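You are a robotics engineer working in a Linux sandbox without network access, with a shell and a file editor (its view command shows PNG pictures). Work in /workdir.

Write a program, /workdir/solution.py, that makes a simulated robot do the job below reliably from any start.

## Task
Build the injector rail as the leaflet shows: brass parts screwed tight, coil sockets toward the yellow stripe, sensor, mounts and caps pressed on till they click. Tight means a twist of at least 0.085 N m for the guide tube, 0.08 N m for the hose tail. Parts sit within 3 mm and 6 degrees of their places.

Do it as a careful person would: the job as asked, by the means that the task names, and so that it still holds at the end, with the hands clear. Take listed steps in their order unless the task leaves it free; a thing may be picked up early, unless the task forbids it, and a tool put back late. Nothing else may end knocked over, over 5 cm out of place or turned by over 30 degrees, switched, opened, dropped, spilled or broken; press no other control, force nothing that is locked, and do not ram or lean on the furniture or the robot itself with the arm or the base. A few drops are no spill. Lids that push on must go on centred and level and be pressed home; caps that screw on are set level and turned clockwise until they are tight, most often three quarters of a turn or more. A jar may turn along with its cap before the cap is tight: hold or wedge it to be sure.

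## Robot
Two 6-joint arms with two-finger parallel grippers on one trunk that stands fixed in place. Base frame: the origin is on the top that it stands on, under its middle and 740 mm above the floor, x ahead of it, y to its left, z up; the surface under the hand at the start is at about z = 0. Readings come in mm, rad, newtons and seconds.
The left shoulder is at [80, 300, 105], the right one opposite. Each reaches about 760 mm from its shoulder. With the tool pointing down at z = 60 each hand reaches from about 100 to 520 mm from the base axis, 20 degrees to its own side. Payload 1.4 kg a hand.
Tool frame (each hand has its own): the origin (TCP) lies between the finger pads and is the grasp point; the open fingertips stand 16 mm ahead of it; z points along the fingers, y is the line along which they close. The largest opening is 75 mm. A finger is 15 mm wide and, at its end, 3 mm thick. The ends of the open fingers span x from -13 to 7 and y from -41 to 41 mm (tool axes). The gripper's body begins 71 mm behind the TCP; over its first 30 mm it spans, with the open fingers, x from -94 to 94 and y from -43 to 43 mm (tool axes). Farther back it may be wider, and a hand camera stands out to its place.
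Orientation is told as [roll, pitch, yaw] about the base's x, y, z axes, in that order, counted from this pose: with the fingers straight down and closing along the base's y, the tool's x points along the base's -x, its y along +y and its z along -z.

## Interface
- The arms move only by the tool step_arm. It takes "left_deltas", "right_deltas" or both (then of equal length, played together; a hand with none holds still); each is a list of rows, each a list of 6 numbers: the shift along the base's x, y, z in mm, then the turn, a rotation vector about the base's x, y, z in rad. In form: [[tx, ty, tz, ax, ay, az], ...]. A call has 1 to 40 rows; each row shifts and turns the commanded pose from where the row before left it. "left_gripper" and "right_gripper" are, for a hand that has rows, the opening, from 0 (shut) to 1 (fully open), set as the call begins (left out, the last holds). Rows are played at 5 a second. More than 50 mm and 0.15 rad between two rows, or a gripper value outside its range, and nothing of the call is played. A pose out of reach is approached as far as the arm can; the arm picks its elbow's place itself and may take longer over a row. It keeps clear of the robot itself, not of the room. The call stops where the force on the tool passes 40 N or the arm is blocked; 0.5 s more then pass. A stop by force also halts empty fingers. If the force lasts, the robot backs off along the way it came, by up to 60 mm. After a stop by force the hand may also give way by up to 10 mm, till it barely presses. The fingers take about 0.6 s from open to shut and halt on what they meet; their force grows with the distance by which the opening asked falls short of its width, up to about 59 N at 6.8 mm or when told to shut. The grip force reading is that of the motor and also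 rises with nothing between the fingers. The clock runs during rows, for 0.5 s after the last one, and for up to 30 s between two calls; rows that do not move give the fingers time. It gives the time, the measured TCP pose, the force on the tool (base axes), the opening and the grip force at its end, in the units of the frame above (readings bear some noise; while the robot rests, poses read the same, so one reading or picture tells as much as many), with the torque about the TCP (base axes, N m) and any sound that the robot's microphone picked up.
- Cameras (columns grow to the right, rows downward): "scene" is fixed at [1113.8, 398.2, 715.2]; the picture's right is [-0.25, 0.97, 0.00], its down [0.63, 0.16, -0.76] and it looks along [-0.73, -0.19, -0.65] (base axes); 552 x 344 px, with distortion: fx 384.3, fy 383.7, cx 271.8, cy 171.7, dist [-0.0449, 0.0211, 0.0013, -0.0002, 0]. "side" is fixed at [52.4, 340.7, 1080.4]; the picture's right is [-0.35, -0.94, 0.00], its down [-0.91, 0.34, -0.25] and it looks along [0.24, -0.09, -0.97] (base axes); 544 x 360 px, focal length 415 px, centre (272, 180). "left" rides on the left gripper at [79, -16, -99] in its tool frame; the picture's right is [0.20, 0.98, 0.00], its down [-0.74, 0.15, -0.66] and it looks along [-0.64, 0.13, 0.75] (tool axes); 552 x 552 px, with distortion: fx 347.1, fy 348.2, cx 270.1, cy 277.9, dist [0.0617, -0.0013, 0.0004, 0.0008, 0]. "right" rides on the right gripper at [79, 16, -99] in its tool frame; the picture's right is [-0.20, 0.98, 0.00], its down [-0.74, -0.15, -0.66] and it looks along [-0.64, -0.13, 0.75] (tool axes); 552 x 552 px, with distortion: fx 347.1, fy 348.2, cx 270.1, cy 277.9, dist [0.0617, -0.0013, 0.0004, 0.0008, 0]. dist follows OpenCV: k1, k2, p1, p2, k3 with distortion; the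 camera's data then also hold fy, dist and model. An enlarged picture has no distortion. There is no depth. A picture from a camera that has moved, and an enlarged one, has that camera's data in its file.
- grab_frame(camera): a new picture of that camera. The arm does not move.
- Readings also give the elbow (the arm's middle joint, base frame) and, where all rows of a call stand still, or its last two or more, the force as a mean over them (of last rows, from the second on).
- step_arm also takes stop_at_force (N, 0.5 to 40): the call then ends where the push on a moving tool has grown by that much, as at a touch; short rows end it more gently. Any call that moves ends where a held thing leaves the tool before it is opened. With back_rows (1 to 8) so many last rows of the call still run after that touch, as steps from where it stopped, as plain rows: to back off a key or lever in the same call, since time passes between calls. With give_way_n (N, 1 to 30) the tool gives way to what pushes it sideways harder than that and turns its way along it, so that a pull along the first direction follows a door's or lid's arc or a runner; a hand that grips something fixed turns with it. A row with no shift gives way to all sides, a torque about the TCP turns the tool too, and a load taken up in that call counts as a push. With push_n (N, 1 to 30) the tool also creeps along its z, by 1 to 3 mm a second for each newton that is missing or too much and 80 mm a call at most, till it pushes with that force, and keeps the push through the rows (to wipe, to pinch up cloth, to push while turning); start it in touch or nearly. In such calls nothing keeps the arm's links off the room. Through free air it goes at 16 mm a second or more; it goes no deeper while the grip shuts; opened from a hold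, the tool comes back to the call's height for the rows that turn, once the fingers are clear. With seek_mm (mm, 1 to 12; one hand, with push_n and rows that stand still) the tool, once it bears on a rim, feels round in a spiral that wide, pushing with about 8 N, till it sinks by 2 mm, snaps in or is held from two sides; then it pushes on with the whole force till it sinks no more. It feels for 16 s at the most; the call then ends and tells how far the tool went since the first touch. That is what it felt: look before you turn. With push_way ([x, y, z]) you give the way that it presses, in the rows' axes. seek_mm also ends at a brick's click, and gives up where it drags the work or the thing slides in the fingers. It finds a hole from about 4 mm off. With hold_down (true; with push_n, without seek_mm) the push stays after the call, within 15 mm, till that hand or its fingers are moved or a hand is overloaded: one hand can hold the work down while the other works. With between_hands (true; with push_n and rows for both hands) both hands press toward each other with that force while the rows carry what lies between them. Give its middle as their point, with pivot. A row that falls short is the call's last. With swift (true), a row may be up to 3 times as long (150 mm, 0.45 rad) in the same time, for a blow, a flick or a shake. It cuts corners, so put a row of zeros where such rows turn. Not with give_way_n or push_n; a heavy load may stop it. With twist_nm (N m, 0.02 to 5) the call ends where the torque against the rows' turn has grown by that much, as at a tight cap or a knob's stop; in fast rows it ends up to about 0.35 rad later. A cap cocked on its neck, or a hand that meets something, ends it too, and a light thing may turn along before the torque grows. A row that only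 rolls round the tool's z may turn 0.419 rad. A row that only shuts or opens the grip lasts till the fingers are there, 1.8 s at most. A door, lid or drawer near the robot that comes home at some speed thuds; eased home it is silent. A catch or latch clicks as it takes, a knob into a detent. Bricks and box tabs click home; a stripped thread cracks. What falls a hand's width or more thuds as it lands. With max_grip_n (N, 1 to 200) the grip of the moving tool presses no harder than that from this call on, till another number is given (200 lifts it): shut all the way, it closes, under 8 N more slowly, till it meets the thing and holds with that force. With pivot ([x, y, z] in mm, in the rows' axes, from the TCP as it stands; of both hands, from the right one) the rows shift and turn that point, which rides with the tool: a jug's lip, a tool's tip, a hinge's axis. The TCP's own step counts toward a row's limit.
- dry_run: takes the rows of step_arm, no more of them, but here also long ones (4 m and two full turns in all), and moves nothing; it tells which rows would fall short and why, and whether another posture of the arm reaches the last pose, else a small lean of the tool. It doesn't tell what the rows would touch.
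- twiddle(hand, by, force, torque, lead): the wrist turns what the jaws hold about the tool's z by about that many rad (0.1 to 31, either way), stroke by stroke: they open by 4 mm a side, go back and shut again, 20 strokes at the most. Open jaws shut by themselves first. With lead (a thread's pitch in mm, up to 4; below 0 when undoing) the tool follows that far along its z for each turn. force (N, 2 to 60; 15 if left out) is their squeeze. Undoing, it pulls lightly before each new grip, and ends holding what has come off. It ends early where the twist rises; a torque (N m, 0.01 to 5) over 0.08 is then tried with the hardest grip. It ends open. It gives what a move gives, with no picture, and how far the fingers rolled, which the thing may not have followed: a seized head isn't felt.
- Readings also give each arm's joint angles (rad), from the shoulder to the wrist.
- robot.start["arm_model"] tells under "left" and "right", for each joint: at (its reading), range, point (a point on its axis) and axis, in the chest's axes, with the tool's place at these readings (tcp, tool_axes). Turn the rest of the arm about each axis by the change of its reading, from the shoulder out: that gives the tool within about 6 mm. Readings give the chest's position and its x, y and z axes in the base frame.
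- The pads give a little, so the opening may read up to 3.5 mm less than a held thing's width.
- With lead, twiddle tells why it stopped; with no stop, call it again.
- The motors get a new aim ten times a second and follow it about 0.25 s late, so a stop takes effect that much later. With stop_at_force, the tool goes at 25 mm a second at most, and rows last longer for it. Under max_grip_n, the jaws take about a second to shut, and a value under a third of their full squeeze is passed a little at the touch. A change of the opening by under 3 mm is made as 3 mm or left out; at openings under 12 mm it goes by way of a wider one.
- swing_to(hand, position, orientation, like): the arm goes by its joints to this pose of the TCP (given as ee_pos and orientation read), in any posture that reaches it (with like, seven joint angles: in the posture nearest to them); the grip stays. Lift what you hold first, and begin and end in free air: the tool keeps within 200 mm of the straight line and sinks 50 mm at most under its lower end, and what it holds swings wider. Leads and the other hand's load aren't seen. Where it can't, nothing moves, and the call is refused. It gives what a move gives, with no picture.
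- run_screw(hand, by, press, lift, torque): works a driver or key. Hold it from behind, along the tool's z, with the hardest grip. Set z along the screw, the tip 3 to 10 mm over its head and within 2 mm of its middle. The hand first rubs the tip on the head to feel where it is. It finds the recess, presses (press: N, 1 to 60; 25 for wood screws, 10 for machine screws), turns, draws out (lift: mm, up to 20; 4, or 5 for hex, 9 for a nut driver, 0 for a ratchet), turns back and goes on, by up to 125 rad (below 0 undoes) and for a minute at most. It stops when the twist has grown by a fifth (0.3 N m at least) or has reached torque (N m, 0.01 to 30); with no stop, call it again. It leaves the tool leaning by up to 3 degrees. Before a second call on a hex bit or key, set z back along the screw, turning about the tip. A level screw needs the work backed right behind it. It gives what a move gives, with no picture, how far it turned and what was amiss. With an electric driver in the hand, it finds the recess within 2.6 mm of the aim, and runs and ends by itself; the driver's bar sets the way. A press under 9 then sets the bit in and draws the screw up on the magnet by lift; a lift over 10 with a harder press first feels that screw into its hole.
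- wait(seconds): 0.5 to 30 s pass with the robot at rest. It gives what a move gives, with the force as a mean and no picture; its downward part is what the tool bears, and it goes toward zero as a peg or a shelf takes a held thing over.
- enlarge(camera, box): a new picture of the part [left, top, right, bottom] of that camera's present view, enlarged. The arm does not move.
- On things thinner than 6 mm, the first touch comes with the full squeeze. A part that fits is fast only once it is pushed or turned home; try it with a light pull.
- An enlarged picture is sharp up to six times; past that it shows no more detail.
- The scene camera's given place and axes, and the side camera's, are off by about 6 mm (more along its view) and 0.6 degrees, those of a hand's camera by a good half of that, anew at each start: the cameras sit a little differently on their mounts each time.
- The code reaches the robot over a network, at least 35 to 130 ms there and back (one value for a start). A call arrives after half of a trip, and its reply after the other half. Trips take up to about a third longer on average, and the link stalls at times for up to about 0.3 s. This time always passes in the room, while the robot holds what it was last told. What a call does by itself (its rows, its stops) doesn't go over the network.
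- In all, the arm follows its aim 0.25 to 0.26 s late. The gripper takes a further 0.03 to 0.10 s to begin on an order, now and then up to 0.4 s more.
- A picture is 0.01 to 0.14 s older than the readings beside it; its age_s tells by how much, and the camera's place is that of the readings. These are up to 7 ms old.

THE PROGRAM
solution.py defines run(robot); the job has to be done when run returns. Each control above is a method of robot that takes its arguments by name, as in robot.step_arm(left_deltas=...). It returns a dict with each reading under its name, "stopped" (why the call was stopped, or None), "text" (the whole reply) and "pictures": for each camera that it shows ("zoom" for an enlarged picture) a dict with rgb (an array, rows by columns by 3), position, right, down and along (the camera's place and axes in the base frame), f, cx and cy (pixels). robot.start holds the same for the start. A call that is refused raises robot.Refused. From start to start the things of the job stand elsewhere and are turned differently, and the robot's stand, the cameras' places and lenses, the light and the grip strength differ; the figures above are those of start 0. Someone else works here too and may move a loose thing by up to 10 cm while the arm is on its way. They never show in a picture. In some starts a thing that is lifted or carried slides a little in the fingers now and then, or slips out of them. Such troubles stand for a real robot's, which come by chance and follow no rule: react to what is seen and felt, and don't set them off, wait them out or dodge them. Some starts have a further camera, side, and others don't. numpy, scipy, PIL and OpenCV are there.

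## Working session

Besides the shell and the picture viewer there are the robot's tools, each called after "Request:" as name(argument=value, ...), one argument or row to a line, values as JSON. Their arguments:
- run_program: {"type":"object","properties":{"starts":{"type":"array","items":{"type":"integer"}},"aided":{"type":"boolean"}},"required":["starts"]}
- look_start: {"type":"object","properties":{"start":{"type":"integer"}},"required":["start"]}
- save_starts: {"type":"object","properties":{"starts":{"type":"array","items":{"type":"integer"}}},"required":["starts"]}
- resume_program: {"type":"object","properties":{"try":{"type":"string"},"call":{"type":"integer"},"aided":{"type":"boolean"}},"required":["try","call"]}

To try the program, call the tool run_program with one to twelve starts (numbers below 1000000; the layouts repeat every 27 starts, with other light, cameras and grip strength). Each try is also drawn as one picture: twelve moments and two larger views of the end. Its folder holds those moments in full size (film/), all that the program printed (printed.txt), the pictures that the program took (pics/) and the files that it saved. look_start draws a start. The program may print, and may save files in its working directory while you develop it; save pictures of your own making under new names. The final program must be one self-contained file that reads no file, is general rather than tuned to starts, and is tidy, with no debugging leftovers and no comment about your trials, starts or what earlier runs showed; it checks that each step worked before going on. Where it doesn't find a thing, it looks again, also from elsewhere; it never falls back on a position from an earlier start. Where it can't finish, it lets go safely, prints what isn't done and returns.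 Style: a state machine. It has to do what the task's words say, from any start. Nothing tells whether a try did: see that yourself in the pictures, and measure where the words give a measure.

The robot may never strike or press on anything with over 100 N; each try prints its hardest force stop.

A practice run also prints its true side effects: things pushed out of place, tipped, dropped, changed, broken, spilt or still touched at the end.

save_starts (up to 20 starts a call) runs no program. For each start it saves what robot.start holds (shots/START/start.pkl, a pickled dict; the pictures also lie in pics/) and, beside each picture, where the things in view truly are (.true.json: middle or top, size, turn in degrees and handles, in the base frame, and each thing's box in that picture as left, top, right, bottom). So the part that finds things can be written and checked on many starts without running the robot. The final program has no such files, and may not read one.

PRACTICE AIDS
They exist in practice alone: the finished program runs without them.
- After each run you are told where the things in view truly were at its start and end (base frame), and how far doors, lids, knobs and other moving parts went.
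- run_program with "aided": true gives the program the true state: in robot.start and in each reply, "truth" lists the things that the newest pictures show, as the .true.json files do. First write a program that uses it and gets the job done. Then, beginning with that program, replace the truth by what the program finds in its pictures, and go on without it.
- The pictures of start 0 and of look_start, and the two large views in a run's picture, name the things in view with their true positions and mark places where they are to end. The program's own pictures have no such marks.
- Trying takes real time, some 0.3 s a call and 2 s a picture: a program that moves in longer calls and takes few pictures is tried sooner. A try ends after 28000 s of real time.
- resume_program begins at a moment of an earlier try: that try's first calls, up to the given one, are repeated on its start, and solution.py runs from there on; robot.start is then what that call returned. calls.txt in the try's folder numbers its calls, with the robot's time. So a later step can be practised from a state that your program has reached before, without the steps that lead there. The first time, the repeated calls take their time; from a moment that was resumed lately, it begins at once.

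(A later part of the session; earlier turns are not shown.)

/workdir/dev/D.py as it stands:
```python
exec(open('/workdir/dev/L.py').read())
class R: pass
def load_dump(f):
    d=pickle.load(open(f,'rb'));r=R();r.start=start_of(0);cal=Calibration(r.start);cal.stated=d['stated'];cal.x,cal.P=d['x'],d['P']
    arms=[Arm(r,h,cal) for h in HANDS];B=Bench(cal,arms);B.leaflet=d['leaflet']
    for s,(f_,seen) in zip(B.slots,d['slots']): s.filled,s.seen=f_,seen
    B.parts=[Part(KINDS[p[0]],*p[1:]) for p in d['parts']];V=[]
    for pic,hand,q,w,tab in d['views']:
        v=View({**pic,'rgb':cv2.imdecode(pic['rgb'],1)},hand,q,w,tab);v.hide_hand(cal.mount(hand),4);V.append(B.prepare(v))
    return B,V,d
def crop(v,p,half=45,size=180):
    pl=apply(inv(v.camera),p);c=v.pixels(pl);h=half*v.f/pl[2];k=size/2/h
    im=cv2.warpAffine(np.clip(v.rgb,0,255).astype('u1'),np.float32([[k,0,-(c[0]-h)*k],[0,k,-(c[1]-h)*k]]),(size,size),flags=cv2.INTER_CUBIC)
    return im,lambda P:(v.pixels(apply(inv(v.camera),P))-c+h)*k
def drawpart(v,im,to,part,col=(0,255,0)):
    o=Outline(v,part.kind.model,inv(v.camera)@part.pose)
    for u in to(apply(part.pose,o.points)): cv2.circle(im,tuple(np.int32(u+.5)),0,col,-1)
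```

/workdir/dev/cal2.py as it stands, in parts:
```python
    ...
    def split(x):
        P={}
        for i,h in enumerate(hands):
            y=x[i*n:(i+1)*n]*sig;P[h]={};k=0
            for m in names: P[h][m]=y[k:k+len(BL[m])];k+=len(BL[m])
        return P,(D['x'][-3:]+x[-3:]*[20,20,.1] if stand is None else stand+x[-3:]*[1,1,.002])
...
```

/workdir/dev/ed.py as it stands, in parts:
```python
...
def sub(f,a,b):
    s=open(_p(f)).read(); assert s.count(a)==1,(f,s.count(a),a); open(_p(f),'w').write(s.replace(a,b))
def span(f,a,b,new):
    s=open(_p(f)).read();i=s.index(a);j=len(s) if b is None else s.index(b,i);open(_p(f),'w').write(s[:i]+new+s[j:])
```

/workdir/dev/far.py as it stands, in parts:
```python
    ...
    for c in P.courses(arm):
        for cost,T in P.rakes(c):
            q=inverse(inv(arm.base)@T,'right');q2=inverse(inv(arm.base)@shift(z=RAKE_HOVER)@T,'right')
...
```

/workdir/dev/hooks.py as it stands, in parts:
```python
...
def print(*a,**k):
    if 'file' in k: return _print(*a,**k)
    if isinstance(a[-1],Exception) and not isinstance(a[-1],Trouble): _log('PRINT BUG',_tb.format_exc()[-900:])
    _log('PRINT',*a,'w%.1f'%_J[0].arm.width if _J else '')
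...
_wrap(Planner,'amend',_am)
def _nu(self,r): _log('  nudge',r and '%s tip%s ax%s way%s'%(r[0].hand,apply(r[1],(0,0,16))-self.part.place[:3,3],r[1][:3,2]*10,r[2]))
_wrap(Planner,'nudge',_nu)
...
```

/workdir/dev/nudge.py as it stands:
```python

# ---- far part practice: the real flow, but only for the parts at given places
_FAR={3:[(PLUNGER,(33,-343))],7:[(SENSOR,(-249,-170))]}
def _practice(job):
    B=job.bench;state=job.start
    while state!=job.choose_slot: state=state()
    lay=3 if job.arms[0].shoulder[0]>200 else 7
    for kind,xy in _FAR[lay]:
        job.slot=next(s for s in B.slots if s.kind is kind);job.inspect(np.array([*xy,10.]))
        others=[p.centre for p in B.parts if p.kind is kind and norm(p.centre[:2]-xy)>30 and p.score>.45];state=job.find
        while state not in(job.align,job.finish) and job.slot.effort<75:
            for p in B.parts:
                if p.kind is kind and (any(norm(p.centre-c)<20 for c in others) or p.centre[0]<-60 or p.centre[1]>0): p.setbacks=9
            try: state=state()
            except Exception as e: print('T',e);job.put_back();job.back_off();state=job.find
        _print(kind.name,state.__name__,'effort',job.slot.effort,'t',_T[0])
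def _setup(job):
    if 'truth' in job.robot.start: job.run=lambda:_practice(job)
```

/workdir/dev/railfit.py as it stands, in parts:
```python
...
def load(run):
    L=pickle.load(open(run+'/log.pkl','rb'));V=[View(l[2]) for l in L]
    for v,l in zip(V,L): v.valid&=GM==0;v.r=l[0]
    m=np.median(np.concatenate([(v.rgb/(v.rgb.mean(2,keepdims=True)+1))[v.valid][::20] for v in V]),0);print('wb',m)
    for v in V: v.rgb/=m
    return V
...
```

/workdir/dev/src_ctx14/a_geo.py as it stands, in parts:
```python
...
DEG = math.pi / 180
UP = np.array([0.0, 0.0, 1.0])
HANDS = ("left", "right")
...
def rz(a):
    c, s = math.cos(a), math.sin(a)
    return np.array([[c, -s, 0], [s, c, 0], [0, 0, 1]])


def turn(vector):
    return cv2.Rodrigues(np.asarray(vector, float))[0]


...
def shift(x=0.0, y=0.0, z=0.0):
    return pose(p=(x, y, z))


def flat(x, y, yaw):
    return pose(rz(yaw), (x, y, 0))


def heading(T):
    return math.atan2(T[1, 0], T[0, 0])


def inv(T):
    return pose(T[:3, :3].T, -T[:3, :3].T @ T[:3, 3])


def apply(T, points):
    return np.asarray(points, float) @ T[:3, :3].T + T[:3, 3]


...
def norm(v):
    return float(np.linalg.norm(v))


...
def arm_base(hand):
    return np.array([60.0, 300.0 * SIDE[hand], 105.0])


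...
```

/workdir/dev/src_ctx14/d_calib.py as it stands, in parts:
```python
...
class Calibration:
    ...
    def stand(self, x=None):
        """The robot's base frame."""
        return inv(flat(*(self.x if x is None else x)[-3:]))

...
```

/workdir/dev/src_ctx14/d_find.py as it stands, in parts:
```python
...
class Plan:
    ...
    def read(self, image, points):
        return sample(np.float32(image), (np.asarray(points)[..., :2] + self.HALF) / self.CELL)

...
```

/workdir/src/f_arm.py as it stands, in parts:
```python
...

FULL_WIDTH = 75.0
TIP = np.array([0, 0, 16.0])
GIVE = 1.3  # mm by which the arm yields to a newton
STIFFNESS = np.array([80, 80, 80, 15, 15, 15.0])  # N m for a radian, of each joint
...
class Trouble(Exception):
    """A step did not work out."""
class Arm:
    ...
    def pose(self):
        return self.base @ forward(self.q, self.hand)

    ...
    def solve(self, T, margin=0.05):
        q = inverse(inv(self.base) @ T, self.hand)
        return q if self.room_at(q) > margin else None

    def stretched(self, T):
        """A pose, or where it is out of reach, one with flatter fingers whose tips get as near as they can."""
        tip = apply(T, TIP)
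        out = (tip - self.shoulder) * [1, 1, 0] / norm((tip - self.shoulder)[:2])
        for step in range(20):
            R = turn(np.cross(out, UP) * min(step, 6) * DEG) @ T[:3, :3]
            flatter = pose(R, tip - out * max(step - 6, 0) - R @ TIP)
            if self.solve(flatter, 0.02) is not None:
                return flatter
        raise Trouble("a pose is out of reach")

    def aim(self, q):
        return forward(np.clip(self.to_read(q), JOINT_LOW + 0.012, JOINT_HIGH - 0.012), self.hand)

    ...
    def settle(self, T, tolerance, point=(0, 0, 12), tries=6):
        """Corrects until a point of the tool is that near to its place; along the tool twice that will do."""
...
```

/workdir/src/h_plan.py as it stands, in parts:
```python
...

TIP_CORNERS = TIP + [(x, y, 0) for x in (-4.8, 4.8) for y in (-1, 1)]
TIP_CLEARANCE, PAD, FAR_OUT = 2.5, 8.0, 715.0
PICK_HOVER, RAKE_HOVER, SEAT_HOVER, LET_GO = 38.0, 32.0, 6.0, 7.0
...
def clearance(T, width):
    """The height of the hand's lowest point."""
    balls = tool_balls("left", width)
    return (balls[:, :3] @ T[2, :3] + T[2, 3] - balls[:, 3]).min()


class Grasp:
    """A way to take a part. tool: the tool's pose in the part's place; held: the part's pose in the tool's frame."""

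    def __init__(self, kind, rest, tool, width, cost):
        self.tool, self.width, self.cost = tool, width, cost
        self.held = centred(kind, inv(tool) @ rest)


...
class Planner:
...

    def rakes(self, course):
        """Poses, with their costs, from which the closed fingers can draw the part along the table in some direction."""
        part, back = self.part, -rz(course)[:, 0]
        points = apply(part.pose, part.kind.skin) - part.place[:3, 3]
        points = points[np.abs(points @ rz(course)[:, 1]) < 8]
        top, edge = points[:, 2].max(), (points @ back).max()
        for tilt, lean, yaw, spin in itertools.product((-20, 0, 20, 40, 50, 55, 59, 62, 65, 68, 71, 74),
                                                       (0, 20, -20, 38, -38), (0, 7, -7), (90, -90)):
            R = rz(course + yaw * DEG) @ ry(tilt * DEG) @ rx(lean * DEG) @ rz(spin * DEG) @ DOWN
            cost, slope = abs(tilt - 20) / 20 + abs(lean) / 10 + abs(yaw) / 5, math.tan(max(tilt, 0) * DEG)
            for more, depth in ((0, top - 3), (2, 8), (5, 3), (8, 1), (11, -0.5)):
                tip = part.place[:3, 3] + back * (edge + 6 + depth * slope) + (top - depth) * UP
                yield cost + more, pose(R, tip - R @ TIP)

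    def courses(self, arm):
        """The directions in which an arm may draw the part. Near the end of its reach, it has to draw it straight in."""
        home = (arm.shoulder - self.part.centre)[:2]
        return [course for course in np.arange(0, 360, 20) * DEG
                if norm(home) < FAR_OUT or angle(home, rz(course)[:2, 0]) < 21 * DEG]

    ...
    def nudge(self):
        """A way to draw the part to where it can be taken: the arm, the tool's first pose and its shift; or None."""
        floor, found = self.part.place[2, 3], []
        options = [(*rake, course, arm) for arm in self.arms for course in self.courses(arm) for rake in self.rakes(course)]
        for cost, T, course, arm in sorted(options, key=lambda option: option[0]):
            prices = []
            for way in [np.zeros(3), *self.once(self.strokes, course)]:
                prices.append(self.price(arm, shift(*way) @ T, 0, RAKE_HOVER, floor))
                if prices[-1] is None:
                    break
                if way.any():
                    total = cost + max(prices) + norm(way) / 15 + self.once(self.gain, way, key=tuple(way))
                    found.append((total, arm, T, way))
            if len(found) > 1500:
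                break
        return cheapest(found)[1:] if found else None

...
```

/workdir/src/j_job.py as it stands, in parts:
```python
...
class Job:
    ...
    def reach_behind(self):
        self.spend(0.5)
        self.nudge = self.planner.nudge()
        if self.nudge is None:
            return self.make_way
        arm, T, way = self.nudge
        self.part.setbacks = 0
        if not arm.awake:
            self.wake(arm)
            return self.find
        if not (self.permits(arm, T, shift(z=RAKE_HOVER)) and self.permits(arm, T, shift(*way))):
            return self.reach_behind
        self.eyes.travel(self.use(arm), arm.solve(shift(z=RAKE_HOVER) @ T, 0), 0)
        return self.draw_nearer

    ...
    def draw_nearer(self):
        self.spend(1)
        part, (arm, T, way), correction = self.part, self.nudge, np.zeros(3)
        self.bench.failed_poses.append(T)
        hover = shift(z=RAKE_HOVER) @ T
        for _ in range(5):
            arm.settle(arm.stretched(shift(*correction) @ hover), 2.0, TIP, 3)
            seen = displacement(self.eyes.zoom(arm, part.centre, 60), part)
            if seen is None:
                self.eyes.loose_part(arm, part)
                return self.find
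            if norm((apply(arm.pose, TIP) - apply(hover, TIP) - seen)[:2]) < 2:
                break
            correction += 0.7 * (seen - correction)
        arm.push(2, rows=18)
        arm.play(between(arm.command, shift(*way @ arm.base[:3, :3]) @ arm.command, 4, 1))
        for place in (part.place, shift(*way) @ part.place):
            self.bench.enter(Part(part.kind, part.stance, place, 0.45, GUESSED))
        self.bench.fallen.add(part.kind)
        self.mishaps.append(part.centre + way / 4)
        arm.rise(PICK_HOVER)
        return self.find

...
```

```bash
cd /workdir && cat src/d_calib.py | sed -n 1,125p; python - <<'E'
exec(open('/workdir/dev/D.py').read())
for f in sorted(glob.glob('runs/042_start*/d_02[0-2]*_loose.pkl'))[::3]+sorted(glob.glob('runs/041_start165/d_0[24]0*_loose.pkl')):
    B,V,d=load_dump(f)
    print(f[5:24],[a.shoulder for a in B.arms],inv(B.calibration.stand())[:3,3],heading(B.calibration.stand())/DEG)
for t in json.load(open(glob.glob('shots/3/pics/*scene*.true.json')[0])):
    if 'rail' in str(t)[:60] or '769' in str(t): print(str(t)[:250])
E
```

```text
# --------------------------------------------------------------- calibration

CAMERA_NOISE = spread(0.7, 0.3)


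def stated_mount(reading, hand):
    picture = reading["pictures"][hand]
    u, _, v = np.linalg.svd(np.array([picture["right"], picture["down"], picture["along"]], float).T)
    return inv(read_pose(reading, hand)) @ pose(u @ v, picture["position"])


def gravity_load(q, hand):
    """How the arm's weight bears on each joint, as lever arms in units of 100 mm."""
    joints, T = skeleton(q, hand)
    weight, out = apply(T, (-44, 0, -100)), np.array([math.cos(q[0]), math.sin(q[0]), 0])
    yaw_axis = rz(q[0]) @ ry(q[1] + q[2] + q[3])[:, 0]
    levers = [(weight - joint) @ out for joint in joints[:3]]
    return np.array([0, *levers, np.cross(weight - joints[3], UP) @ yaw_axis, 0]) / 100


class Calibration:
    """A Kalman filter for each arm's errors and for the rail's place. It gives poses in the rail's frame."""

    # Joint offsets, camera mount, sag of the joints under the arm's weight, shift and lean of the arm's base.
    PER_ARM = np.concatenate([np.array([1.5, 1.5, 1.5, 2.5, 2.5, 3.0]) * DEG, [2.5] * 3, [0.4 * DEG] * 3,
                              np.array([0.15, 0.15, 0.4, 0.4]) * DEG, [4.0, 4.0, 3.0], [0.5 * DEG] * 2])

    def __init__(self, start):
        self.stated = {hand: stated_mount(start, hand) for hand in HANDS}
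        self.sigma = np.concatenate([self.PER_ARM, self.PER_ARM, [20, 20, 6 * DEG]])
        self.reset((0, 0, 0))

    def reset(self, rail):
        self.x, self.P = np.concatenate([np.zeros(len(self.sigma) - 3), rail]), np.diag(self.sigma ** 2)

    def span(self, hand):
        first = HANDS.index(hand) * len(self.PER_ARM)
        return slice(first, first + len(self.PER_ARM))

    def joint_error(self, hand, q, x=None):
        own = (self.x if x is None else x)[self.span(hand)]
        return own[:6] + np.concatenate([[0], own[12:16], [0]]) * gravity_load(q, hand)

    def stand(self, x=None):
        """The robot's base frame."""
        return inv(flat(*(self.x if x is None else x)[-3:]))

    def base(self, hand, x=None):
        """The frame in which an arm's kinematics hold."""
        own = (self.x if x is None else x)[self.span(hand)]
        return self.stand(x) @ shift(*arm_base(hand)) @ small([*own[16:21], 0]) @ shift(*-arm_base(hand))

    def tool(self, hand, q, x=None):
        return self.base(hand, x) @ forward(q + self.joint_error(hand, q, x), hand)

    def mount(self, hand, x=None):
        return self.stated[hand] @ small((self.x if x is None else x)[self.span(hand)][6:12])

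    def camera(self, view, x=None):
        return self.tool(view.hand, view.q, x) @ self.mount(view.hand, x)

    def expect(self, view):
        """The pose at which a view should show the rail, its derivative by the state, and its covariance."""
        T, n = inv(self.camera(view)), len(self.x)
        J = np.zeros((6, n))
        for i in [*range(n)[self.span(view.hand)], n - 3, n - 2, n - 1]:
            J[:, i] = gap(T, inv(self.camera(view, self.x + 1e-5 * np.eye(n)[i]))) / 1e-5
        A = adjoint(inv(T))
        return T, J, J @ self.P @ J.T + A @ CAMERA_NOISE @ A.T

    def absorb(self, J, fit):
        step, self.P = absorb(self.P, J, fit)
        self.x = self.x + step


def rail_pattern(draw):
    """What the rail's blue and yellow should look like; draw(x0, x1, half length, z) gives a mask."""
    stripe, plate = draw(-48, -35.5, 85, 12), draw(-49, 49, 149, 10)
    metal = np.maximum(draw(-9, 30, 120, 36), draw(-9, 30, 120, 14))
    blue = np.clip(plate - metal - stripe, 0, 1)
    return blue - 0.5 * (draw(-62, 62, 165, 10) - blue), 3 * stripe - 0.5 * draw(-62, 30, 110, 12)


def rail_colours(view):
    return [np.clip(3 * tint(paint, view.logs) - 1.4, -0.4, 1) * view.valid for paint in ("blue", "yellow")]


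def to_level(camera, rays, z):
    """Where rays of a camera meet a level plane; rays that don't point down end far away."""
    rays = rays @ camera[:3, :3].T
    return camera[:3, 3] + rays * (camera[2, 3] - z) / np.maximum(-rays[..., 2:], 0.02)


def rail_guesses(views, calibration):
    """Places (x, y, yaw) where a yellow stripe of the right size lies on blue, the likeliest first."""
    guesses = []
    rim = [(x, y, 12) for x in (-30, 42) for y in range(-80, 81, 20)]
    rim += [(x, y, 12) for x in (-25, 25) for y in (-140, 140)]
    for view in views:
        camera = calibration.camera(view)
        yellow = np.uint8((tint("yellow", view.logs) > 0.6) & view.valid)
        for contour in cv2.findContours(yellow, cv2.RETR_EXTERNAL, cv2.CHAIN_APPROX_NONE)[0]:
            points = to_level(camera, view.rays(contour[:, 0]), 12)
            centre, (length, width), degrees = cv2.minAreaRect(np.float32(points[:, :2]))
            if not (135 < max(length, width) < 205 and min(length, width) < 45):
                continue
            for yaw in (degrees + 90 * (length > width) + np.array([0, 180])) * DEG:
                place = flat(*centre, yaw) @ shift(41.6)
                uv = view.pixels(apply(inv(camera) @ place, rim))
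                blue = np.mean(tint("blue", sample(view.logs, uv[None])[0]) * view.sees(uv))
                guesses.append((blue - abs(max(length, width) - 170) / 200, (*place[:2, 3], wrap(yaw))))
    return [place for score, place in sorted(guesses, reverse=True) if score > 0.1]


def align_rail(view, T, reach):
    """Turns the camera so that the rail's colours, expected at T, match the picture's."""
    size, pad = (view.size[0] // 4, view.size[1] // 4), math.ceil(reach / 4)
    images = [cv2.resize(np.float32(c), size, interpolation=cv2.INTER_AREA) for c in rail_colours(view)]
    best = (-np.inf, T)
    for roll in np.arange(-3, 4) * min(2.2 * DEG, reach / view.f / 4):
        rolled = pose(rz(roll)) @ T

        def draw(x0, x1, length, z):
            mask = np.zeros((size[1] + 2 * pad, size[0] + 2 * pad), np.float32)
            points = apply(rolled, [(x, y, z) for x in (x0, x1) for y in np.linspace(-length, length, 12)])
042_start165/d_0207 [array([283.5 , 398.02, 102.81]), array([-313.73,  346.09,  106.4 ])] [431.92 -20.29   0.  ] -84.61968013350898
042_start165/d_0226 [array([283.5 , 398.02, 102.81]), array([-313.73,  346.09,  106.4 ])] [431.92 -20.29   0.  ] -84.61968013350898
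042_start192/d_0217 [array([283.39, 399.58, 103.94]), array([-313.52,  346.38,  106.69])] [432.63 -21.22   0.  ] -84.49238924772852
042_start246/d_0202 [array([283.31, 398.73, 103.4 ]), array([-313.71,  346.59,  106.8 ])] [432.48 -20.09   0.  ] -84.62533946494625
042_start246/d_0227 [array([283.31, 398.73, 103.4 ]), array([-313.68,  346.62,  106.65])] [432.5  -20.06   0.  ] -84.63255297650718
042_start300/d_0226 [array([283.3 , 398.37, 103.27]), array([-313.74,  345.97,  106.7 ])] [432.13 -20.21   0.  ] -84.59925004307277
041_start165/d_0407 [array([283.  , 397.59, 102.66]), array([-313.26,  345.62,  106.43])] [431.51 -20.13   0.  ] -84.63400931704201
```

```bash
cd /workdir && ls -d runs/*_start{3,30,84,111,138} ; ls shots | tr '\n' ' '; python - <<'E'
exec(open('/workdir/dev/D.py').read())
for r in glob.glob('runs/*_start84')+glob.glob('runs/*_start111')+glob.glob('runs/*_start138')+glob.glob('runs/*_start30'):
  F=sorted(glob.glob(r+'/d_*_loose.pkl'))
  for f in F[1:2]+F[-1:]:
    try:
        B,V,d=load_dump(f)
        print(f[5:24],[a.shoulder for a in B.arms],inv(B.calibration.stand())[:3,3],heading(B.calibration.stand())/DEG)
    except Exception as e: print(f,e)
for f in sorted(glob.glob('runs/042_start165/d_*update*'))[:8]:
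    d=pickle.load(open(f,'rb'))
    print(f,d['x'][-3:],[(t['name'],t['centre'],t.get('yaw')) for t in d['truth'] or [] if 'rail' in t['name'] or 'fixt' in t['name'] or 'jig' in t['name']])
print(set(t['name'] for t in d['truth']))
E
```

```text
runs/007_start3
runs/025_start30
runs/027_start3
runs/029_start84
runs/030_start3
runs/031_start3
runs/031_start30
runs/031_start84
runs/032_start3
runs/033_start3
runs/034_start84
runs/035_start84
runs/036_start3
runs/036_start30
runs/037_start3
runs/037_start30
runs/038_start111
runs/040_start138
0 1 10 11 12 13 14 15 16 17 18 19 2 20 21 22 23 24 25 26 27 28 3 38 4 5 6 7 8 9 031_start84/d_0154_ [array([283.34, 398.12, 103.45]), array([-313.68,  346.53,  107.11])] [432.11 -19.59   0.  ] -84.69597009599275
031_start84/d_0420_ [array([283.93, 398.39, 103.64]), array([-313.67,  346.53,  107.1 ])] [432.21 -19.99   0.  ] -84.68155476869102
029_start84/d_0079_ [array([283.18, 400.32, 103.24]), array([-312.6 ,  331.22,  105.  ])] [425.13 -27.78   0.  ] -83.3618645962891
029_start84/d_3403_ [array([282.32, 398.25, 101.86]), array([-312.21,  346.86,  107.19])] [432.26 -20.82   0.  ] -84.54055230826404
038_start111/d_0083 [array([284.95, 398.26, 104.4 ]), array([-310.92,  330.83,  105.  ])] [423.86 -28.48   0.  ] -83.50797946189445
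038_start111/d_4090 [array([283.4 , 397.41, 102.57]), array([-312.34,  345.82,  105.75])] [431.41 -19.99   0.  ] -84.74027791522391
040_start138/d_0081 [array([283.22, 396.99, 102.61]), array([-311.35,  321.8 ,  105.  ])] [418.46 -31.67   0.  ] -82.76311432126043
040_start138/d_8608 [array([282.74, 398.01, 101.13]), array([-312.91,  346.31,  106.33])] [431.63 -23.65   0.  ] -84.11636581446851
036_start30/d_0158_ [array([284.13, 397.01, 101.53]), array([-313.26,  346.52,  107.01])] [431.46 -20.18   0.  ] -84.72409319291584
036_start30/d_0584_ [array([284.35, 396.07, 100.97]), array([-313.25,  346.52,  107.  ])] [431.01 -19.87   0.  ] -84.78353212593981
031_start30/d_0156_ [array([284.18, 397.  , 101.68]), array([-312.6 ,  345.96,  107.52])] [431.11 -20.78   0.  ] -84.68131903505
031_start30/d_0427_ [array([284.35, 396.28, 101.53]), array([-312.03,  346.11,  107.9 ])] [430.8 -21.1   0. ] -84.68345642868634
025_start30/d_0081_ [array([283.33, 398.7 , 102.4 ]), array([-312.51,  332.4 ,  105.  ])] [425.13 -26.44   0.  ] -83.6070852336805
025_start30/d_0740_ [array([282.73, 398.28, 102.28]), array([-313.12,  346.96,  106.64])] [432.49 -19.99   0.  ] -84.64942390099863
037_start30/d_0163_ [array([284.04, 397.68, 102.35]), array([-313.03,  346.53,  106.95])] [431.96 -20.21   0.  ] -84.71314619457884
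037_start30/d_0609_ [array([283.23, 396.89, 100.48]), array([-313.04,  346.5 ,  106.95])] [431.58 -20.15   0.  ] -84.6534528086158
runs/042_start165/d_0063_update17.pkl [423.24 -27.8    1.46] []
runs/042_start165/d_0079_update1.pkl [423.24 -27.8    1.46] []
runs/042_start165/d_0085_update1.pkl [423.24 -27.8    1.46] []
runs/042_start165/d_0140_update15.pkl [431.92 -20.29   1.48] []
runs/042_start165/d_0152_update1.pkl [431.92 -20.29   1.48] []
runs/042_start165/d_0159_update1.pkl [431.92 -20.29   1.48] []
runs/042_start165/d_0165_update1.pkl [431.92 -20.29   1.48] []
runs/042_start165/d_0171_update1.pkl [431.92 -20.29   1.48] []
{'injector coil', 'plunger', 'guide tube', 'coil cap'}
```

```bash
cd /workdir && cat > dev/standerr.py <<'E'
exec(open('/workdir/dev/L.py').read())
names={'plunger':0,'guide tube':1,'injector coil':5,'coil cap':6}
for r in sorted(glob.glob('runs/0[34][901]_start1*')):
    s=int(r.split('start')[1]);F=sorted(glob.glob(r+'/d_*_update??.pkl'))
    if not F: continue
    T={}
    for f in glob.glob('shots/%d/pics/*.true.json'%(s%27)):
        J=json.load(open(f));J=J if isinstance(J,list) else J.get('things',J)
        for t in J:
            if t['name'] in names: T[tuple(t['centre'][:2])]=names[t['name']]
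    d=pickle.load(open(F[0],'rb'));e=pickle.load(open(sorted(glob.glob(r+'/d_*.pkl'))[-1],'rb'))
    S=flat(*e['x'][-3:]);A=[];Bs=[]
    for k,st,pl,sc,sf in d['parts']:
        c=[np.array(x) for x,kk in T.items() if kk==k]
        if c and sc>.5:
            p=apply(S,pl[:3,3])[:2];m=min(c,key=lambda x:norm(x-p))
            if norm(m-p)<40: A.append(p);Bs.append(m)
    A,Bs=np.array(A),np.array(Bs)
    if len(A)<5: continue
    a,b=A-A.mean(0),Bs-Bs.mean(0);th=math.atan2((a[:,0]*b[:,1]-a[:,1]*b[:,0]).sum(),(a*b).sum());R=rz(th)[:2,:2];t=Bs.mean(0)-R@A.mean(0)
    out=[]
    for i,h in enumerate(HANDS):
        own=e['x'][21*i:21*i+21]
        if own.any(): out.append((h,(R@(arm_base(h)[:2]+own[16:18])+t-arm_base(h)[:2]).round()))
    print(s,'L',s%27,len(A),'rms %.1f'%np.sqrt(((a@R.T-b)**2).mean()),'scale %.3f'%(norm(a)/norm(b)),*out)
E
python dev/standerr.py
```

```text
13 L 13 15 rms 2.2 scale 0.998 ('left', array([-0., -3.]))
120 L 12 13 rms 2.7 scale 1.001 ('left', array([-9.,  3.]))
121 L 13 15 rms 2.3 scale 1.000 ('left', array([ 1., -4.]))
122 L 14 16 rms 2.4 scale 0.996 ('left', array([15., -1.]))
123 L 15 15 rms 2.2 scale 1.000 ('left', array([-3.,  1.]))
124 L 16 16 rms 2.2 scale 0.999 ('left', array([2., 0.]))
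125 L 17 15 rms 2.4 scale 1.005 ('left', array([-11.,  -1.])) ('right', array([8., 1.]))
126 L 18 14 rms 2.2 scale 0.997 ('left', array([-5.,  2.]))
127 L 19 14 rms 2.3 scale 1.002 ('left', array([0., 5.]))
128 L 20 14 rms 2.1 scale 0.998 ('left', array([-2.,  3.]))
129 L 21 15 rms 3.2 scale 1.001 ('left', array([ 8., -0.]))
130 L 22 16 rms 1.9 scale 0.998 ('left', array([ 9., -1.]))
131 L 23 15 rms 2.6 scale 1.005 ('left', array([ 1., -1.])) ('right', array([5., 4.]))
132 L 24 13 rms 2.5 scale 1.000 ('left', array([13., -1.]))
133 L 25 16 rms 2.7 scale 1.000 ('left', array([-19.,   3.])) ('right', array([ 2., -0.]))
134 L 26 16 rms 2.4 scale 0.998 ('left', array([-2., -4.])) ('right', array([-4., -1.]))
135 L 0 14 rms 2.6 scale 1.005 ('left', array([13.,  2.])) ('right', array([-8.,  4.]))
136 L 1 15 rms 2.7 scale 0.997 ('left', array([-5.,  4.]))
137 L 2 15 rms 2.0 scale 0.999 ('left', array([11., -1.])) ('right', array([6., 4.]))
138 L 3 16 rms 2.3 scale 0.999 ('left', array([6., 1.])) ('right', array([-16.,   3.]))
139 L 4 14 rms 2.1 scale 1.000 ('left', array([-8., -1.]))
140 L 5 13 rms 2.3 scale 0.995 ('left', array([2., 2.]))
141 L 6 16 rms 2.4 scale 0.999 ('left', array([ 9., -2.])) ('right', array([-5.,  2.]))
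156 L 21 13 rms 2.3 scale 1.004 ('left', array([7., 1.]))
157 L 22 16 rms 2.1 scale 0.998 ('left', array([ 8., -1.]))
142 L 7 16 rms 2.8 scale 1.003 ('left', array([13.,  1.])) ('right', array([-15.,   3.]))
143 L 8 15 rms 2.4 scale 0.997 ('left', array([-3., -0.])) ('right', array([-4.,  2.]))
144 L 9 13 rms 2.6 scale 0.996 ('left', array([-7., -4.]))
145 L 10 15 rms 2.5 scale 1.003 ('left', array([-11.,   2.]))
146 L 11 14 rms 3.1 scale 0.999 ('left', array([17.,  5.])) ('right', array([8., 0.]))
147 L 12 13 rms 2.8 scale 1.001 ('left', array([-9.,  3.]))
148 L 13 15 rms 2.7 scale 0.999 ('left', array([-0., -3.]))
149 L 14 16 rms 2.1 scale 0.995 ('left', array([16., -2.]))
150 L 15 15 rms 2.3 scale 1.000 ('left', array([-3.,  1.])) ('right', array([-4., -2.]))
151 L 16 16 rms 2.3 scale 1.003 ('left', array([ 2., -2.]))
165 L 3 16 rms 2.3 scale 0.998 ('left', array([7., 2.])) ('right', array([-17.,   3.]))
192 L 3 16 rms 2.4 scale 0.997 ('left', array([5., 1.])) ('right', array([-16.,   2.]))
```

```bash
cd /workdir && python - <<'E'
exec(open('dev/ed.py').read())
span('f_arm.py','    def stretched(self, T):','    def aim(self, q):','')
sub('f_arm.py','FULL_WIDTH = 75.0\nTIP = np.array([0, 0, 16.0])\n','FULL_WIDTH = 75.0\n')
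sub('h_plan.py','TIP_CORNERS = TIP +','TIP = np.array([0, 0, 16.0])\nTIP_CORNERS = TIP +')
sub('h_plan.py','''class Grasp:''','''def stretched(arm, T, height):
    """A pose with the tips at some height, or where that is out of reach, a flatter one that gets as near as it can."""
    tip = apply(T, TIP)
    out = (tip - arm.shoulder) * [1, 1, 0] / norm((tip - arm.shoulder)[:2])
    for short, tilt in itertools.product(range(22), range(9)):
        R = turn(np.cross(out, UP) * tilt * DEG) @ T[:3, :3]
        flatter = pose(R, tip - out * short - R @ TIP)
        if arm.solve(flatter, 0.02) is not None and clearance(flatter, 0) > tip[2] - height - 1:
            return flatter
    raise Trouble("a pose is out of reach")


class Grasp:''')
span('h_plan.py','    def rakes(self, course):','        part, back = self.part','''    def rakes(self, course):
        """Poses from which the closed fingers can draw the part along the table in some direction: (cost, pose, lack).

        lack: by how much the pose falls short. Only a look from there tells whether the arm really is too short.
        """
''')
span('h_plan.py','            for more, depth in ((0, top - 3)','    def courses','''            for more, depth, lack in ((0, top - 3, 0), (2, 8, 0), (5, 3, 0), (9, 0.5, 0), (13, 0.5, 8), (17, 0.5, 16)):
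                tip = part.place[:3, 3] + back * (edge + 6 + depth * slope - lack) + (top - depth) * UP
                yield cost + more, pose(R, tip - R @ TIP), back * lack

''')
sub('h_plan.py','for cost, T, course, arm in sorted','for cost, T, lack, course, arm in sorted')
sub('h_plan.py','found.append((total, arm, T, way))','found.append((total, arm, T, way, lack))')
sub('h_plan.py','''"""A way to draw the part to where it can be taken: the arm, the tool's first pose and its shift; or None."""''','''"""A way to draw the part to where it can be taken: (arm, the tool's first pose, its shift, lack); or None."""''')
sub('j_job.py','        arm, T, way = self.nudge\n','        arm, T, way, _ = self.nudge\n')
sub('j_job.py','part, (arm, T, way), correction = self.part, self.nudge, np.zeros(3)','part, (arm, T, way, lack), correction = self.part, self.nudge, np.zeros(3)')
sub('j_job.py','arm.settle(arm.stretched(shift(*correction) @ hover), 2.0, TIP, 3)','arm.settle(stretched(arm, shift(*correction) @ hover, height), 2.0, TIP, 3)')
sub('j_job.py','        hover = shift(z=RAKE_HOVER) @ T\n','        hover, height = shift(z=RAKE_HOVER) @ T, apply(T, TIP)[2] - part.place[2, 3]\n')
sub('j_job.py','apply(hover, TIP) - seen)[:2]) < 2:','apply(hover, TIP) - seen - lack)[:2]) < 2:')
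sub('j_job.py','correction += 0.7 * (seen - correction)','correction += 0.7 * (seen + lack - correction)')
sub('/workdir/dev/hooks.py',"r[1][:3,2]*10,r[2]))","r[1][:3,2]*10,r[2])+' lack %d r %d'%(norm(r[3]),norm((self.part.centre-r[0].shoulder)[:2])))")
sub('/workdir/dev/far.py','for cost,T in','for cost,T,_ in')
E
python dev/far.py 165 219 192 | cut -c1-50,110-250
```

```text
165 0152 [  33.93 -350.58   12.26] r 779 in base [.04] {'ik': 4253, 'room other': 10, 'room elbow': 8, 'price': 45, 'ok': 4} [5, 4]
165 0214 [  38.   -346.14   12.04] r 776 in base [.04] {'ik': 4231, 'room elbow': 9, 'ok': 11, 'price': 58, 'room other': 11} [5, 4]
165 0231 [  35.13 -347.22   12.23] r 776 in base [.04] {'ik': 4229, 'room elbow': 6, 'room other': 14, 'ok': 11, 'price': 60} [5, 4]
219 0139 [  33.08 -347.22   10.84] r 775 in base [.04] {'ik': 4215, 'room elbow': 15, 'room other': 9, 'ok': 9, 'price': 72} [5, 3]
219 0155 [  35.53 -345.85   12.05] r 775 in base [.04] {'ik': 4214, 'room elbow': 15, 'room other': 8, 'ok': 14, 'price': 69} [5, 4]
219 0174 [  32.96 -345.46   11.06] r 774 in base [.04] {'ik': 4196, 'room other': 15, 'price': 79, 'ok': 13, 'room elbow': 17} [5, 3]
219 0246 [  35.81 -345.04   12.47] r 775 in base [.04] {'ik': 4209, 'room elbow': 17, 'room other': 10, 'ok': 15, 'price': 69} [5, 4]
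192 0146 [  31.74 -350.59   10.95] r 778 in base [.04] {'ik': 4238, 'price': 57, 'room elbow': 19, 'ok': 5, 'room other': 1} [5, 3]
192 0166 [  41.91 -345.27   12.48] r 778 in base [.04] {'ik': 4236, 'room elbow': 22, 'ok': 14, 'price': 47, 'room other': 1} [5, 4]
192 0217 [  32.84 -347.5    11.42] r 776 in base [.04] {'ik': 4219, 'room elbow': 12, 'room other': 9, 'ok': 10, 'price': 70} [5, 3]
192 0294 [  36.19 -345.3    11.18] r 775 in base [.04] {'ik': 4212, 'room elbow': 16, 'room other': 8, 'ok': 14, 'price': 70} [5, 4]
```

```bash
cd /workdir && cat src/*.py dev/hooks.py dev/nudge.py > solution.py && python -c "import solution"
```

```text
(no output)
```

Request:
run_program(
  starts=[165,192,219,246],
  aided=true,
)

```text
start 165: the program ran to its end; ended at 692 s after 292 calls; force stops 0; side effects: ir plunger is still touched; picture: runs/043_start165/film.png
truly, at the start (base frame, mm): plunger middle [557.0, -221.0, 13.0], turned -95.0 degrees; injector coil middle [174.0, 228.0, 14.0], turned 94.0 degrees; plunger middle [304.0, -142.0, 13.0], turned 97.0 degrees; injector coil middle [420.0, 165.0, 14.0], turned 163.0 degrees; plunger middle [490.0, -128.0, 13.0], turned 68.0 degrees; injector coil middle [230.0, 99.0, 14.0], turned 178.0 degrees; plunger middle [769.0, -39.0, 13.0], turned -108.0 degrees; injector coil middle [191.0, 16.0, 14.0], turned 142.0 degrees; guide tube middle [427.0, 95.0, 10.0], turned -14.0 degrees; coil cap middle [301.0, 75.0, 8.0], turned -39.0 degrees; guide tube middle [257.0, 185.0, 10.0], turned 58.0 degrees; coil cap middle [714.0, -43.0, 8.0], turned 1.0 degrees; guide tube middle [323.0, -93.0, 10.0], turned -32.0 degrees; coil cap middle [396.0, -129.0, 8.0], turned -171.0 degrees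; guide tube middle [169.0, -67.0, 10.0], turned 81.0 degrees; coil cap middle [687.0, 147.0, 8.0], turned 66.0 degrees
truly, at the end (base frame, mm): plunger middle [557.0, -221.0, 13.0], turned -95.0 degrees; injector coil middle [174.0, 228.0, 14.0], turned 94.0 degrees; plunger middle [304.0, -142.0, 13.0], turned 97.0 degrees; injector coil middle [420.0, 165.0, 14.0], turned 163.0 degrees; plunger middle [490.0, -128.0, 13.0], turned 68.0 degrees; injector coil middle [230.0, 99.0, 14.0], turned 178.0 degrees; plunger middle [229.0, -148.0, 46.0], turned 45.0 degrees; injector coil middle [191.0, 16.0, 14.0], turned 142.0 degrees; guide tube middle [427.0, 95.0, 10.0], turned -14.0 degrees; coil cap middle [301.0, 75.0, 8.0], turned -39.0 degrees; guide tube middle [257.0, 185.0, 10.0], turned 58.0 degrees; coil cap middle [595.0, -7.0, 8.0], turned -5.0 degrees; guide tube middle [323.0, -93.0, 10.0], turned -32.0 degrees; coil cap middle [396.0, -129.0, 8.0], turned -171.0 degrees; guide tube middle [169.0, -67.0, 10.0], turned 81.0 degrees; coil cap middle [687.0, 147.0, 8.0], turned 66.0 degrees
plunger g effort 41.89999999999999 t 691.7
t 691 .................... effort 41 cpu 255

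start 192: the program ran to its end; ended at 744 s after 332 calls; force stops 0; side effects: ir plunger is still touched; picture: runs/043_start192/film.png
truly, at the start (base frame, mm): plunger middle [557.0, -221.0, 13.0], turned -95.0 degrees; injector coil middle [174.0, 228.0, 14.0], turned 94.0 degrees; plunger middle [304.0, -142.0, 13.0], turned 97.0 degrees; injector coil middle [420.0, 165.0, 14.0], turned 163.0 degrees; plunger middle [490.0, -128.0, 13.0], turned 68.0 degrees; injector coil middle [230.0, 99.0, 14.0], turned 178.0 degrees; plunger middle [769.0, -39.0, 13.0], turned -108.0 degrees; injector coil middle [191.0, 16.0, 14.0], turned 142.0 degrees; guide tube middle [427.0, 95.0, 10.0], turned -14.0 degrees; coil cap middle [301.0, 75.0, 8.0], turned -39.0 degrees; guide tube middle [257.0, 185.0, 10.0], turned 58.0 degrees; coil cap middle [714.0, -43.0, 8.0], turned 1.0 degrees; guide tube middle [323.0, -93.0, 10.0], turned -32.0 degrees; coil cap middle [396.0, -129.0, 8.0], turned -171.0 degrees; guide tube middle [169.0, -67.0, 10.0], turned 81.0 degrees; coil cap middle [687.0, 147.0, 8.0], turned 66.0 degrees
truly, at the end (base frame, mm): plunger middle [557.0, -221.0, 13.0], turned -95.0 degrees; injector coil middle [174.0, 228.0, 14.0], turned 94.0 degrees; plunger middle [304.0, -142.0, 13.0], turned 97.0 degrees; injector coil middle [420.0, 165.0, 14.0], turned 163.0 degrees; plunger middle [490.0, -128.0, 13.0], turned 68.0 degrees; injector coil middle [230.0, 99.0, 14.0], turned 178.0 degrees; plunger middle [117.0, 90.0, 48.0], turned 48.0 degrees; injector coil middle [191.0, 16.0, 14.0], turned 142.0 degrees; guide tube middle [427.0, 95.0, 10.0], turned -14.0 degrees; coil cap middle [301.0, 75.0, 8.0],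 turned -39.0 degrees; guide tube middle [257.0, 185.0, 10.0], turned 58.0 degrees; coil cap middle [571.0, 40.0, 8.0], turned -34.0 degrees; guide tube middle [323.0, -93.0, 10.0], turned -32.0 degrees; coil cap middle [396.0, -129.0, 8.0], turned -171.0 degrees; guide tube middle [169.0, -67.0, 10.0], turned 81.0 degrees; coil cap middle [687.0, 147.0, 8.0], turned 66.0 degrees
plunger g effort 58.799999999999976 t 744.1
t 744 .................... effort 58 cpu 256

start 219: the program ran to its end; ended at 579 s after 270 calls; force stops 0; side effects: none; picture: runs/043_start219/film.png
truly, at the start (base frame, mm): plunger middle [557.0, -221.0, 13.0], turned -95.0 degrees; injector coil middle [174.0, 228.0, 14.0], turned 94.0 degrees; plunger middle [304.0, -142.0, 13.0], turned 97.0 degrees; injector coil middle [420.0, 165.0, 14.0], turned 163.0 degrees; plunger middle [490.0, -128.0, 13.0], turned 68.0 degrees; injector coil middle [230.0, 99.0, 14.0], turned 178.0 degrees; plunger middle [769.0, -39.0, 13.0], turned -108.0 degrees; injector coil middle [191.0, 16.0, 14.0], turned 142.0 degrees; guide tube middle [427.0, 95.0, 10.0], turned -14.0 degrees; coil cap middle [301.0, 75.0, 8.0], turned -39.0 degrees; guide tube middle [257.0, 185.0, 10.0], turned 58.0 degrees; coil cap middle [714.0, -43.0, 8.0], turned 1.0 degrees; guide tube middle [323.0, -93.0, 10.0], turned -32.0 degrees; coil cap middle [396.0, -129.0, 8.0], turned -171.0 degrees; guide tube middle [169.0, -67.0, 10.0], turned 81.0 degrees; coil cap middle [687.0, 147.0, 8.0], turned 66.0 degrees
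truly, at the end (base frame, mm): plunger middle [557.0, -221.0, 13.0], turned -95.0 degrees; injector coil middle [174.0, 228.0, 14.0], turned 94.0 degrees; plunger middle [304.0, -142.0, 13.0], turned 97.0 degrees; injector coil middle [420.0, 165.0, 14.0], turned 163.0 degrees; plunger middle [490.0, -128.0, 13.0], turned 68.0 degrees; injector coil middle [230.0, 99.0, 14.0], turned 178.0 degrees; plunger middle [761.0, -17.0, 6.0], turned 62.0 degrees; injector coil middle [191.0, 16.0, 14.0], turned 142.0 degrees; guide tube middle [427.0, 95.0, 10.0], turned -14.0 degrees; coil cap middle [301.0, 75.0, 8.0], turned -39.0 degrees; guide tube middle [257.0, 185.0, 10.0], turned 58.0 degrees; coil cap middle [637.0, -46.0, 8.0], turned 2.0 degrees; guide tube middle [323.0, -93.0, 10.0], turned -32.0 degrees; coil cap middle [396.0, -129.0, 8.0], turned -171.0 degrees; guide tube middle [169.0, -67.0, 10.0], turned 81.0 degrees; coil cap middle [687.0, 147.0, 8.0], turned 66.0 degrees
plunger g effort 76.19999999999997 t 578.9
t 578 .................... effort 76 cpu 229

start 246: the program ran to its end; ended at 461 s after 226 calls; force stops 0; side effects: ir plunger is still touched; picture: runs/043_start246/film.png
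truly, at the start (base frame, mm): plunger middle [557.0, -221.0, 13.0], turned -95.0 degrees; injector coil middle [174.0, 228.0, 14.0], turned 94.0 degrees; plunger middle [304.0, -142.0, 13.0], turned 97.0 degrees; injector coil middle [420.0, 165.0, 14.0], turned 163.0 degrees; plunger middle [490.0, -128.0, 13.0], turned 68.0 degrees; injector coil middle [230.0, 99.0, 14.0], turned 178.0 degrees; plunger middle [769.0, -39.0, 13.0], turned -108.0 degrees; injector coil middle [191.0, 16.0, 14.0], turned 142.0 degrees; guide tube middle [427.0, 95.0, 10.0], turned -14.0 degrees; coil cap middle [301.0, 75.0, 8.0], turned -39.0 degrees; guide tube middle [257.0, 185.0, 10.0], turned 58.0 degrees; coil cap middle [714.0, -43.0, 8.0], turned 1.0 degrees; guide tube middle [323.0, -93.0, 10.0], turned -32.0 degrees; coil cap middle [396.0, -129.0, 8.0], turned -171.0 degrees; guide tube middle [169.0, -67.0, 10.0], turned 81.0 degrees; coil cap middle [687.0, 147.0, 8.0], turned 66.0 degrees
truly, at the end (base frame, mm): plunger middle [557.0, -221.0, 13.0], turned -95.0 degrees; injector coil middle [174.0, 228.0, 14.0], turned 94.0 degrees; plunger middle [304.0, -142.0, 13.0], turned 97.0 degrees; injector coil middle [420.0, 165.0, 14.0], turned 163.0 degrees; plunger middle [490.0, -128.0, 13.0], turned 68.0 degrees; injector coil middle [230.0, 99.0, 14.0], turned 178.0 degrees; plunger middle [413.0, -249.0, 44.0], turned 157.0 degrees; injector coil middle [191.0, 16.0, 14.0], turned 142.0 degrees; guide tube middle [427.0, 95.0, 10.0], turned -14.0 degrees; coil cap middle [301.0, 75.0, 8.0], turned -39.0 degrees; guide tube middle [257.0, 185.0, 10.0], turned 58.0 degrees; coil cap middle [591.0, -46.0, 8.0], turned 0.0 degrees; guide tube middle [323.0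, -93.0, 10.0], turned -32.0 degrees; coil cap middle [396.0, -129.0, 8.0], turned -171.0 degrees; guide tube middle [169.0, -67.0, 10.0], turned 81.0 degrees; coil cap middle [687.0, 147.0, 8.0], turned 66.0 degrees
plunger g effort 25.000000000000004 t 460.4
t 460 .................... effort 25 cpu 128
```

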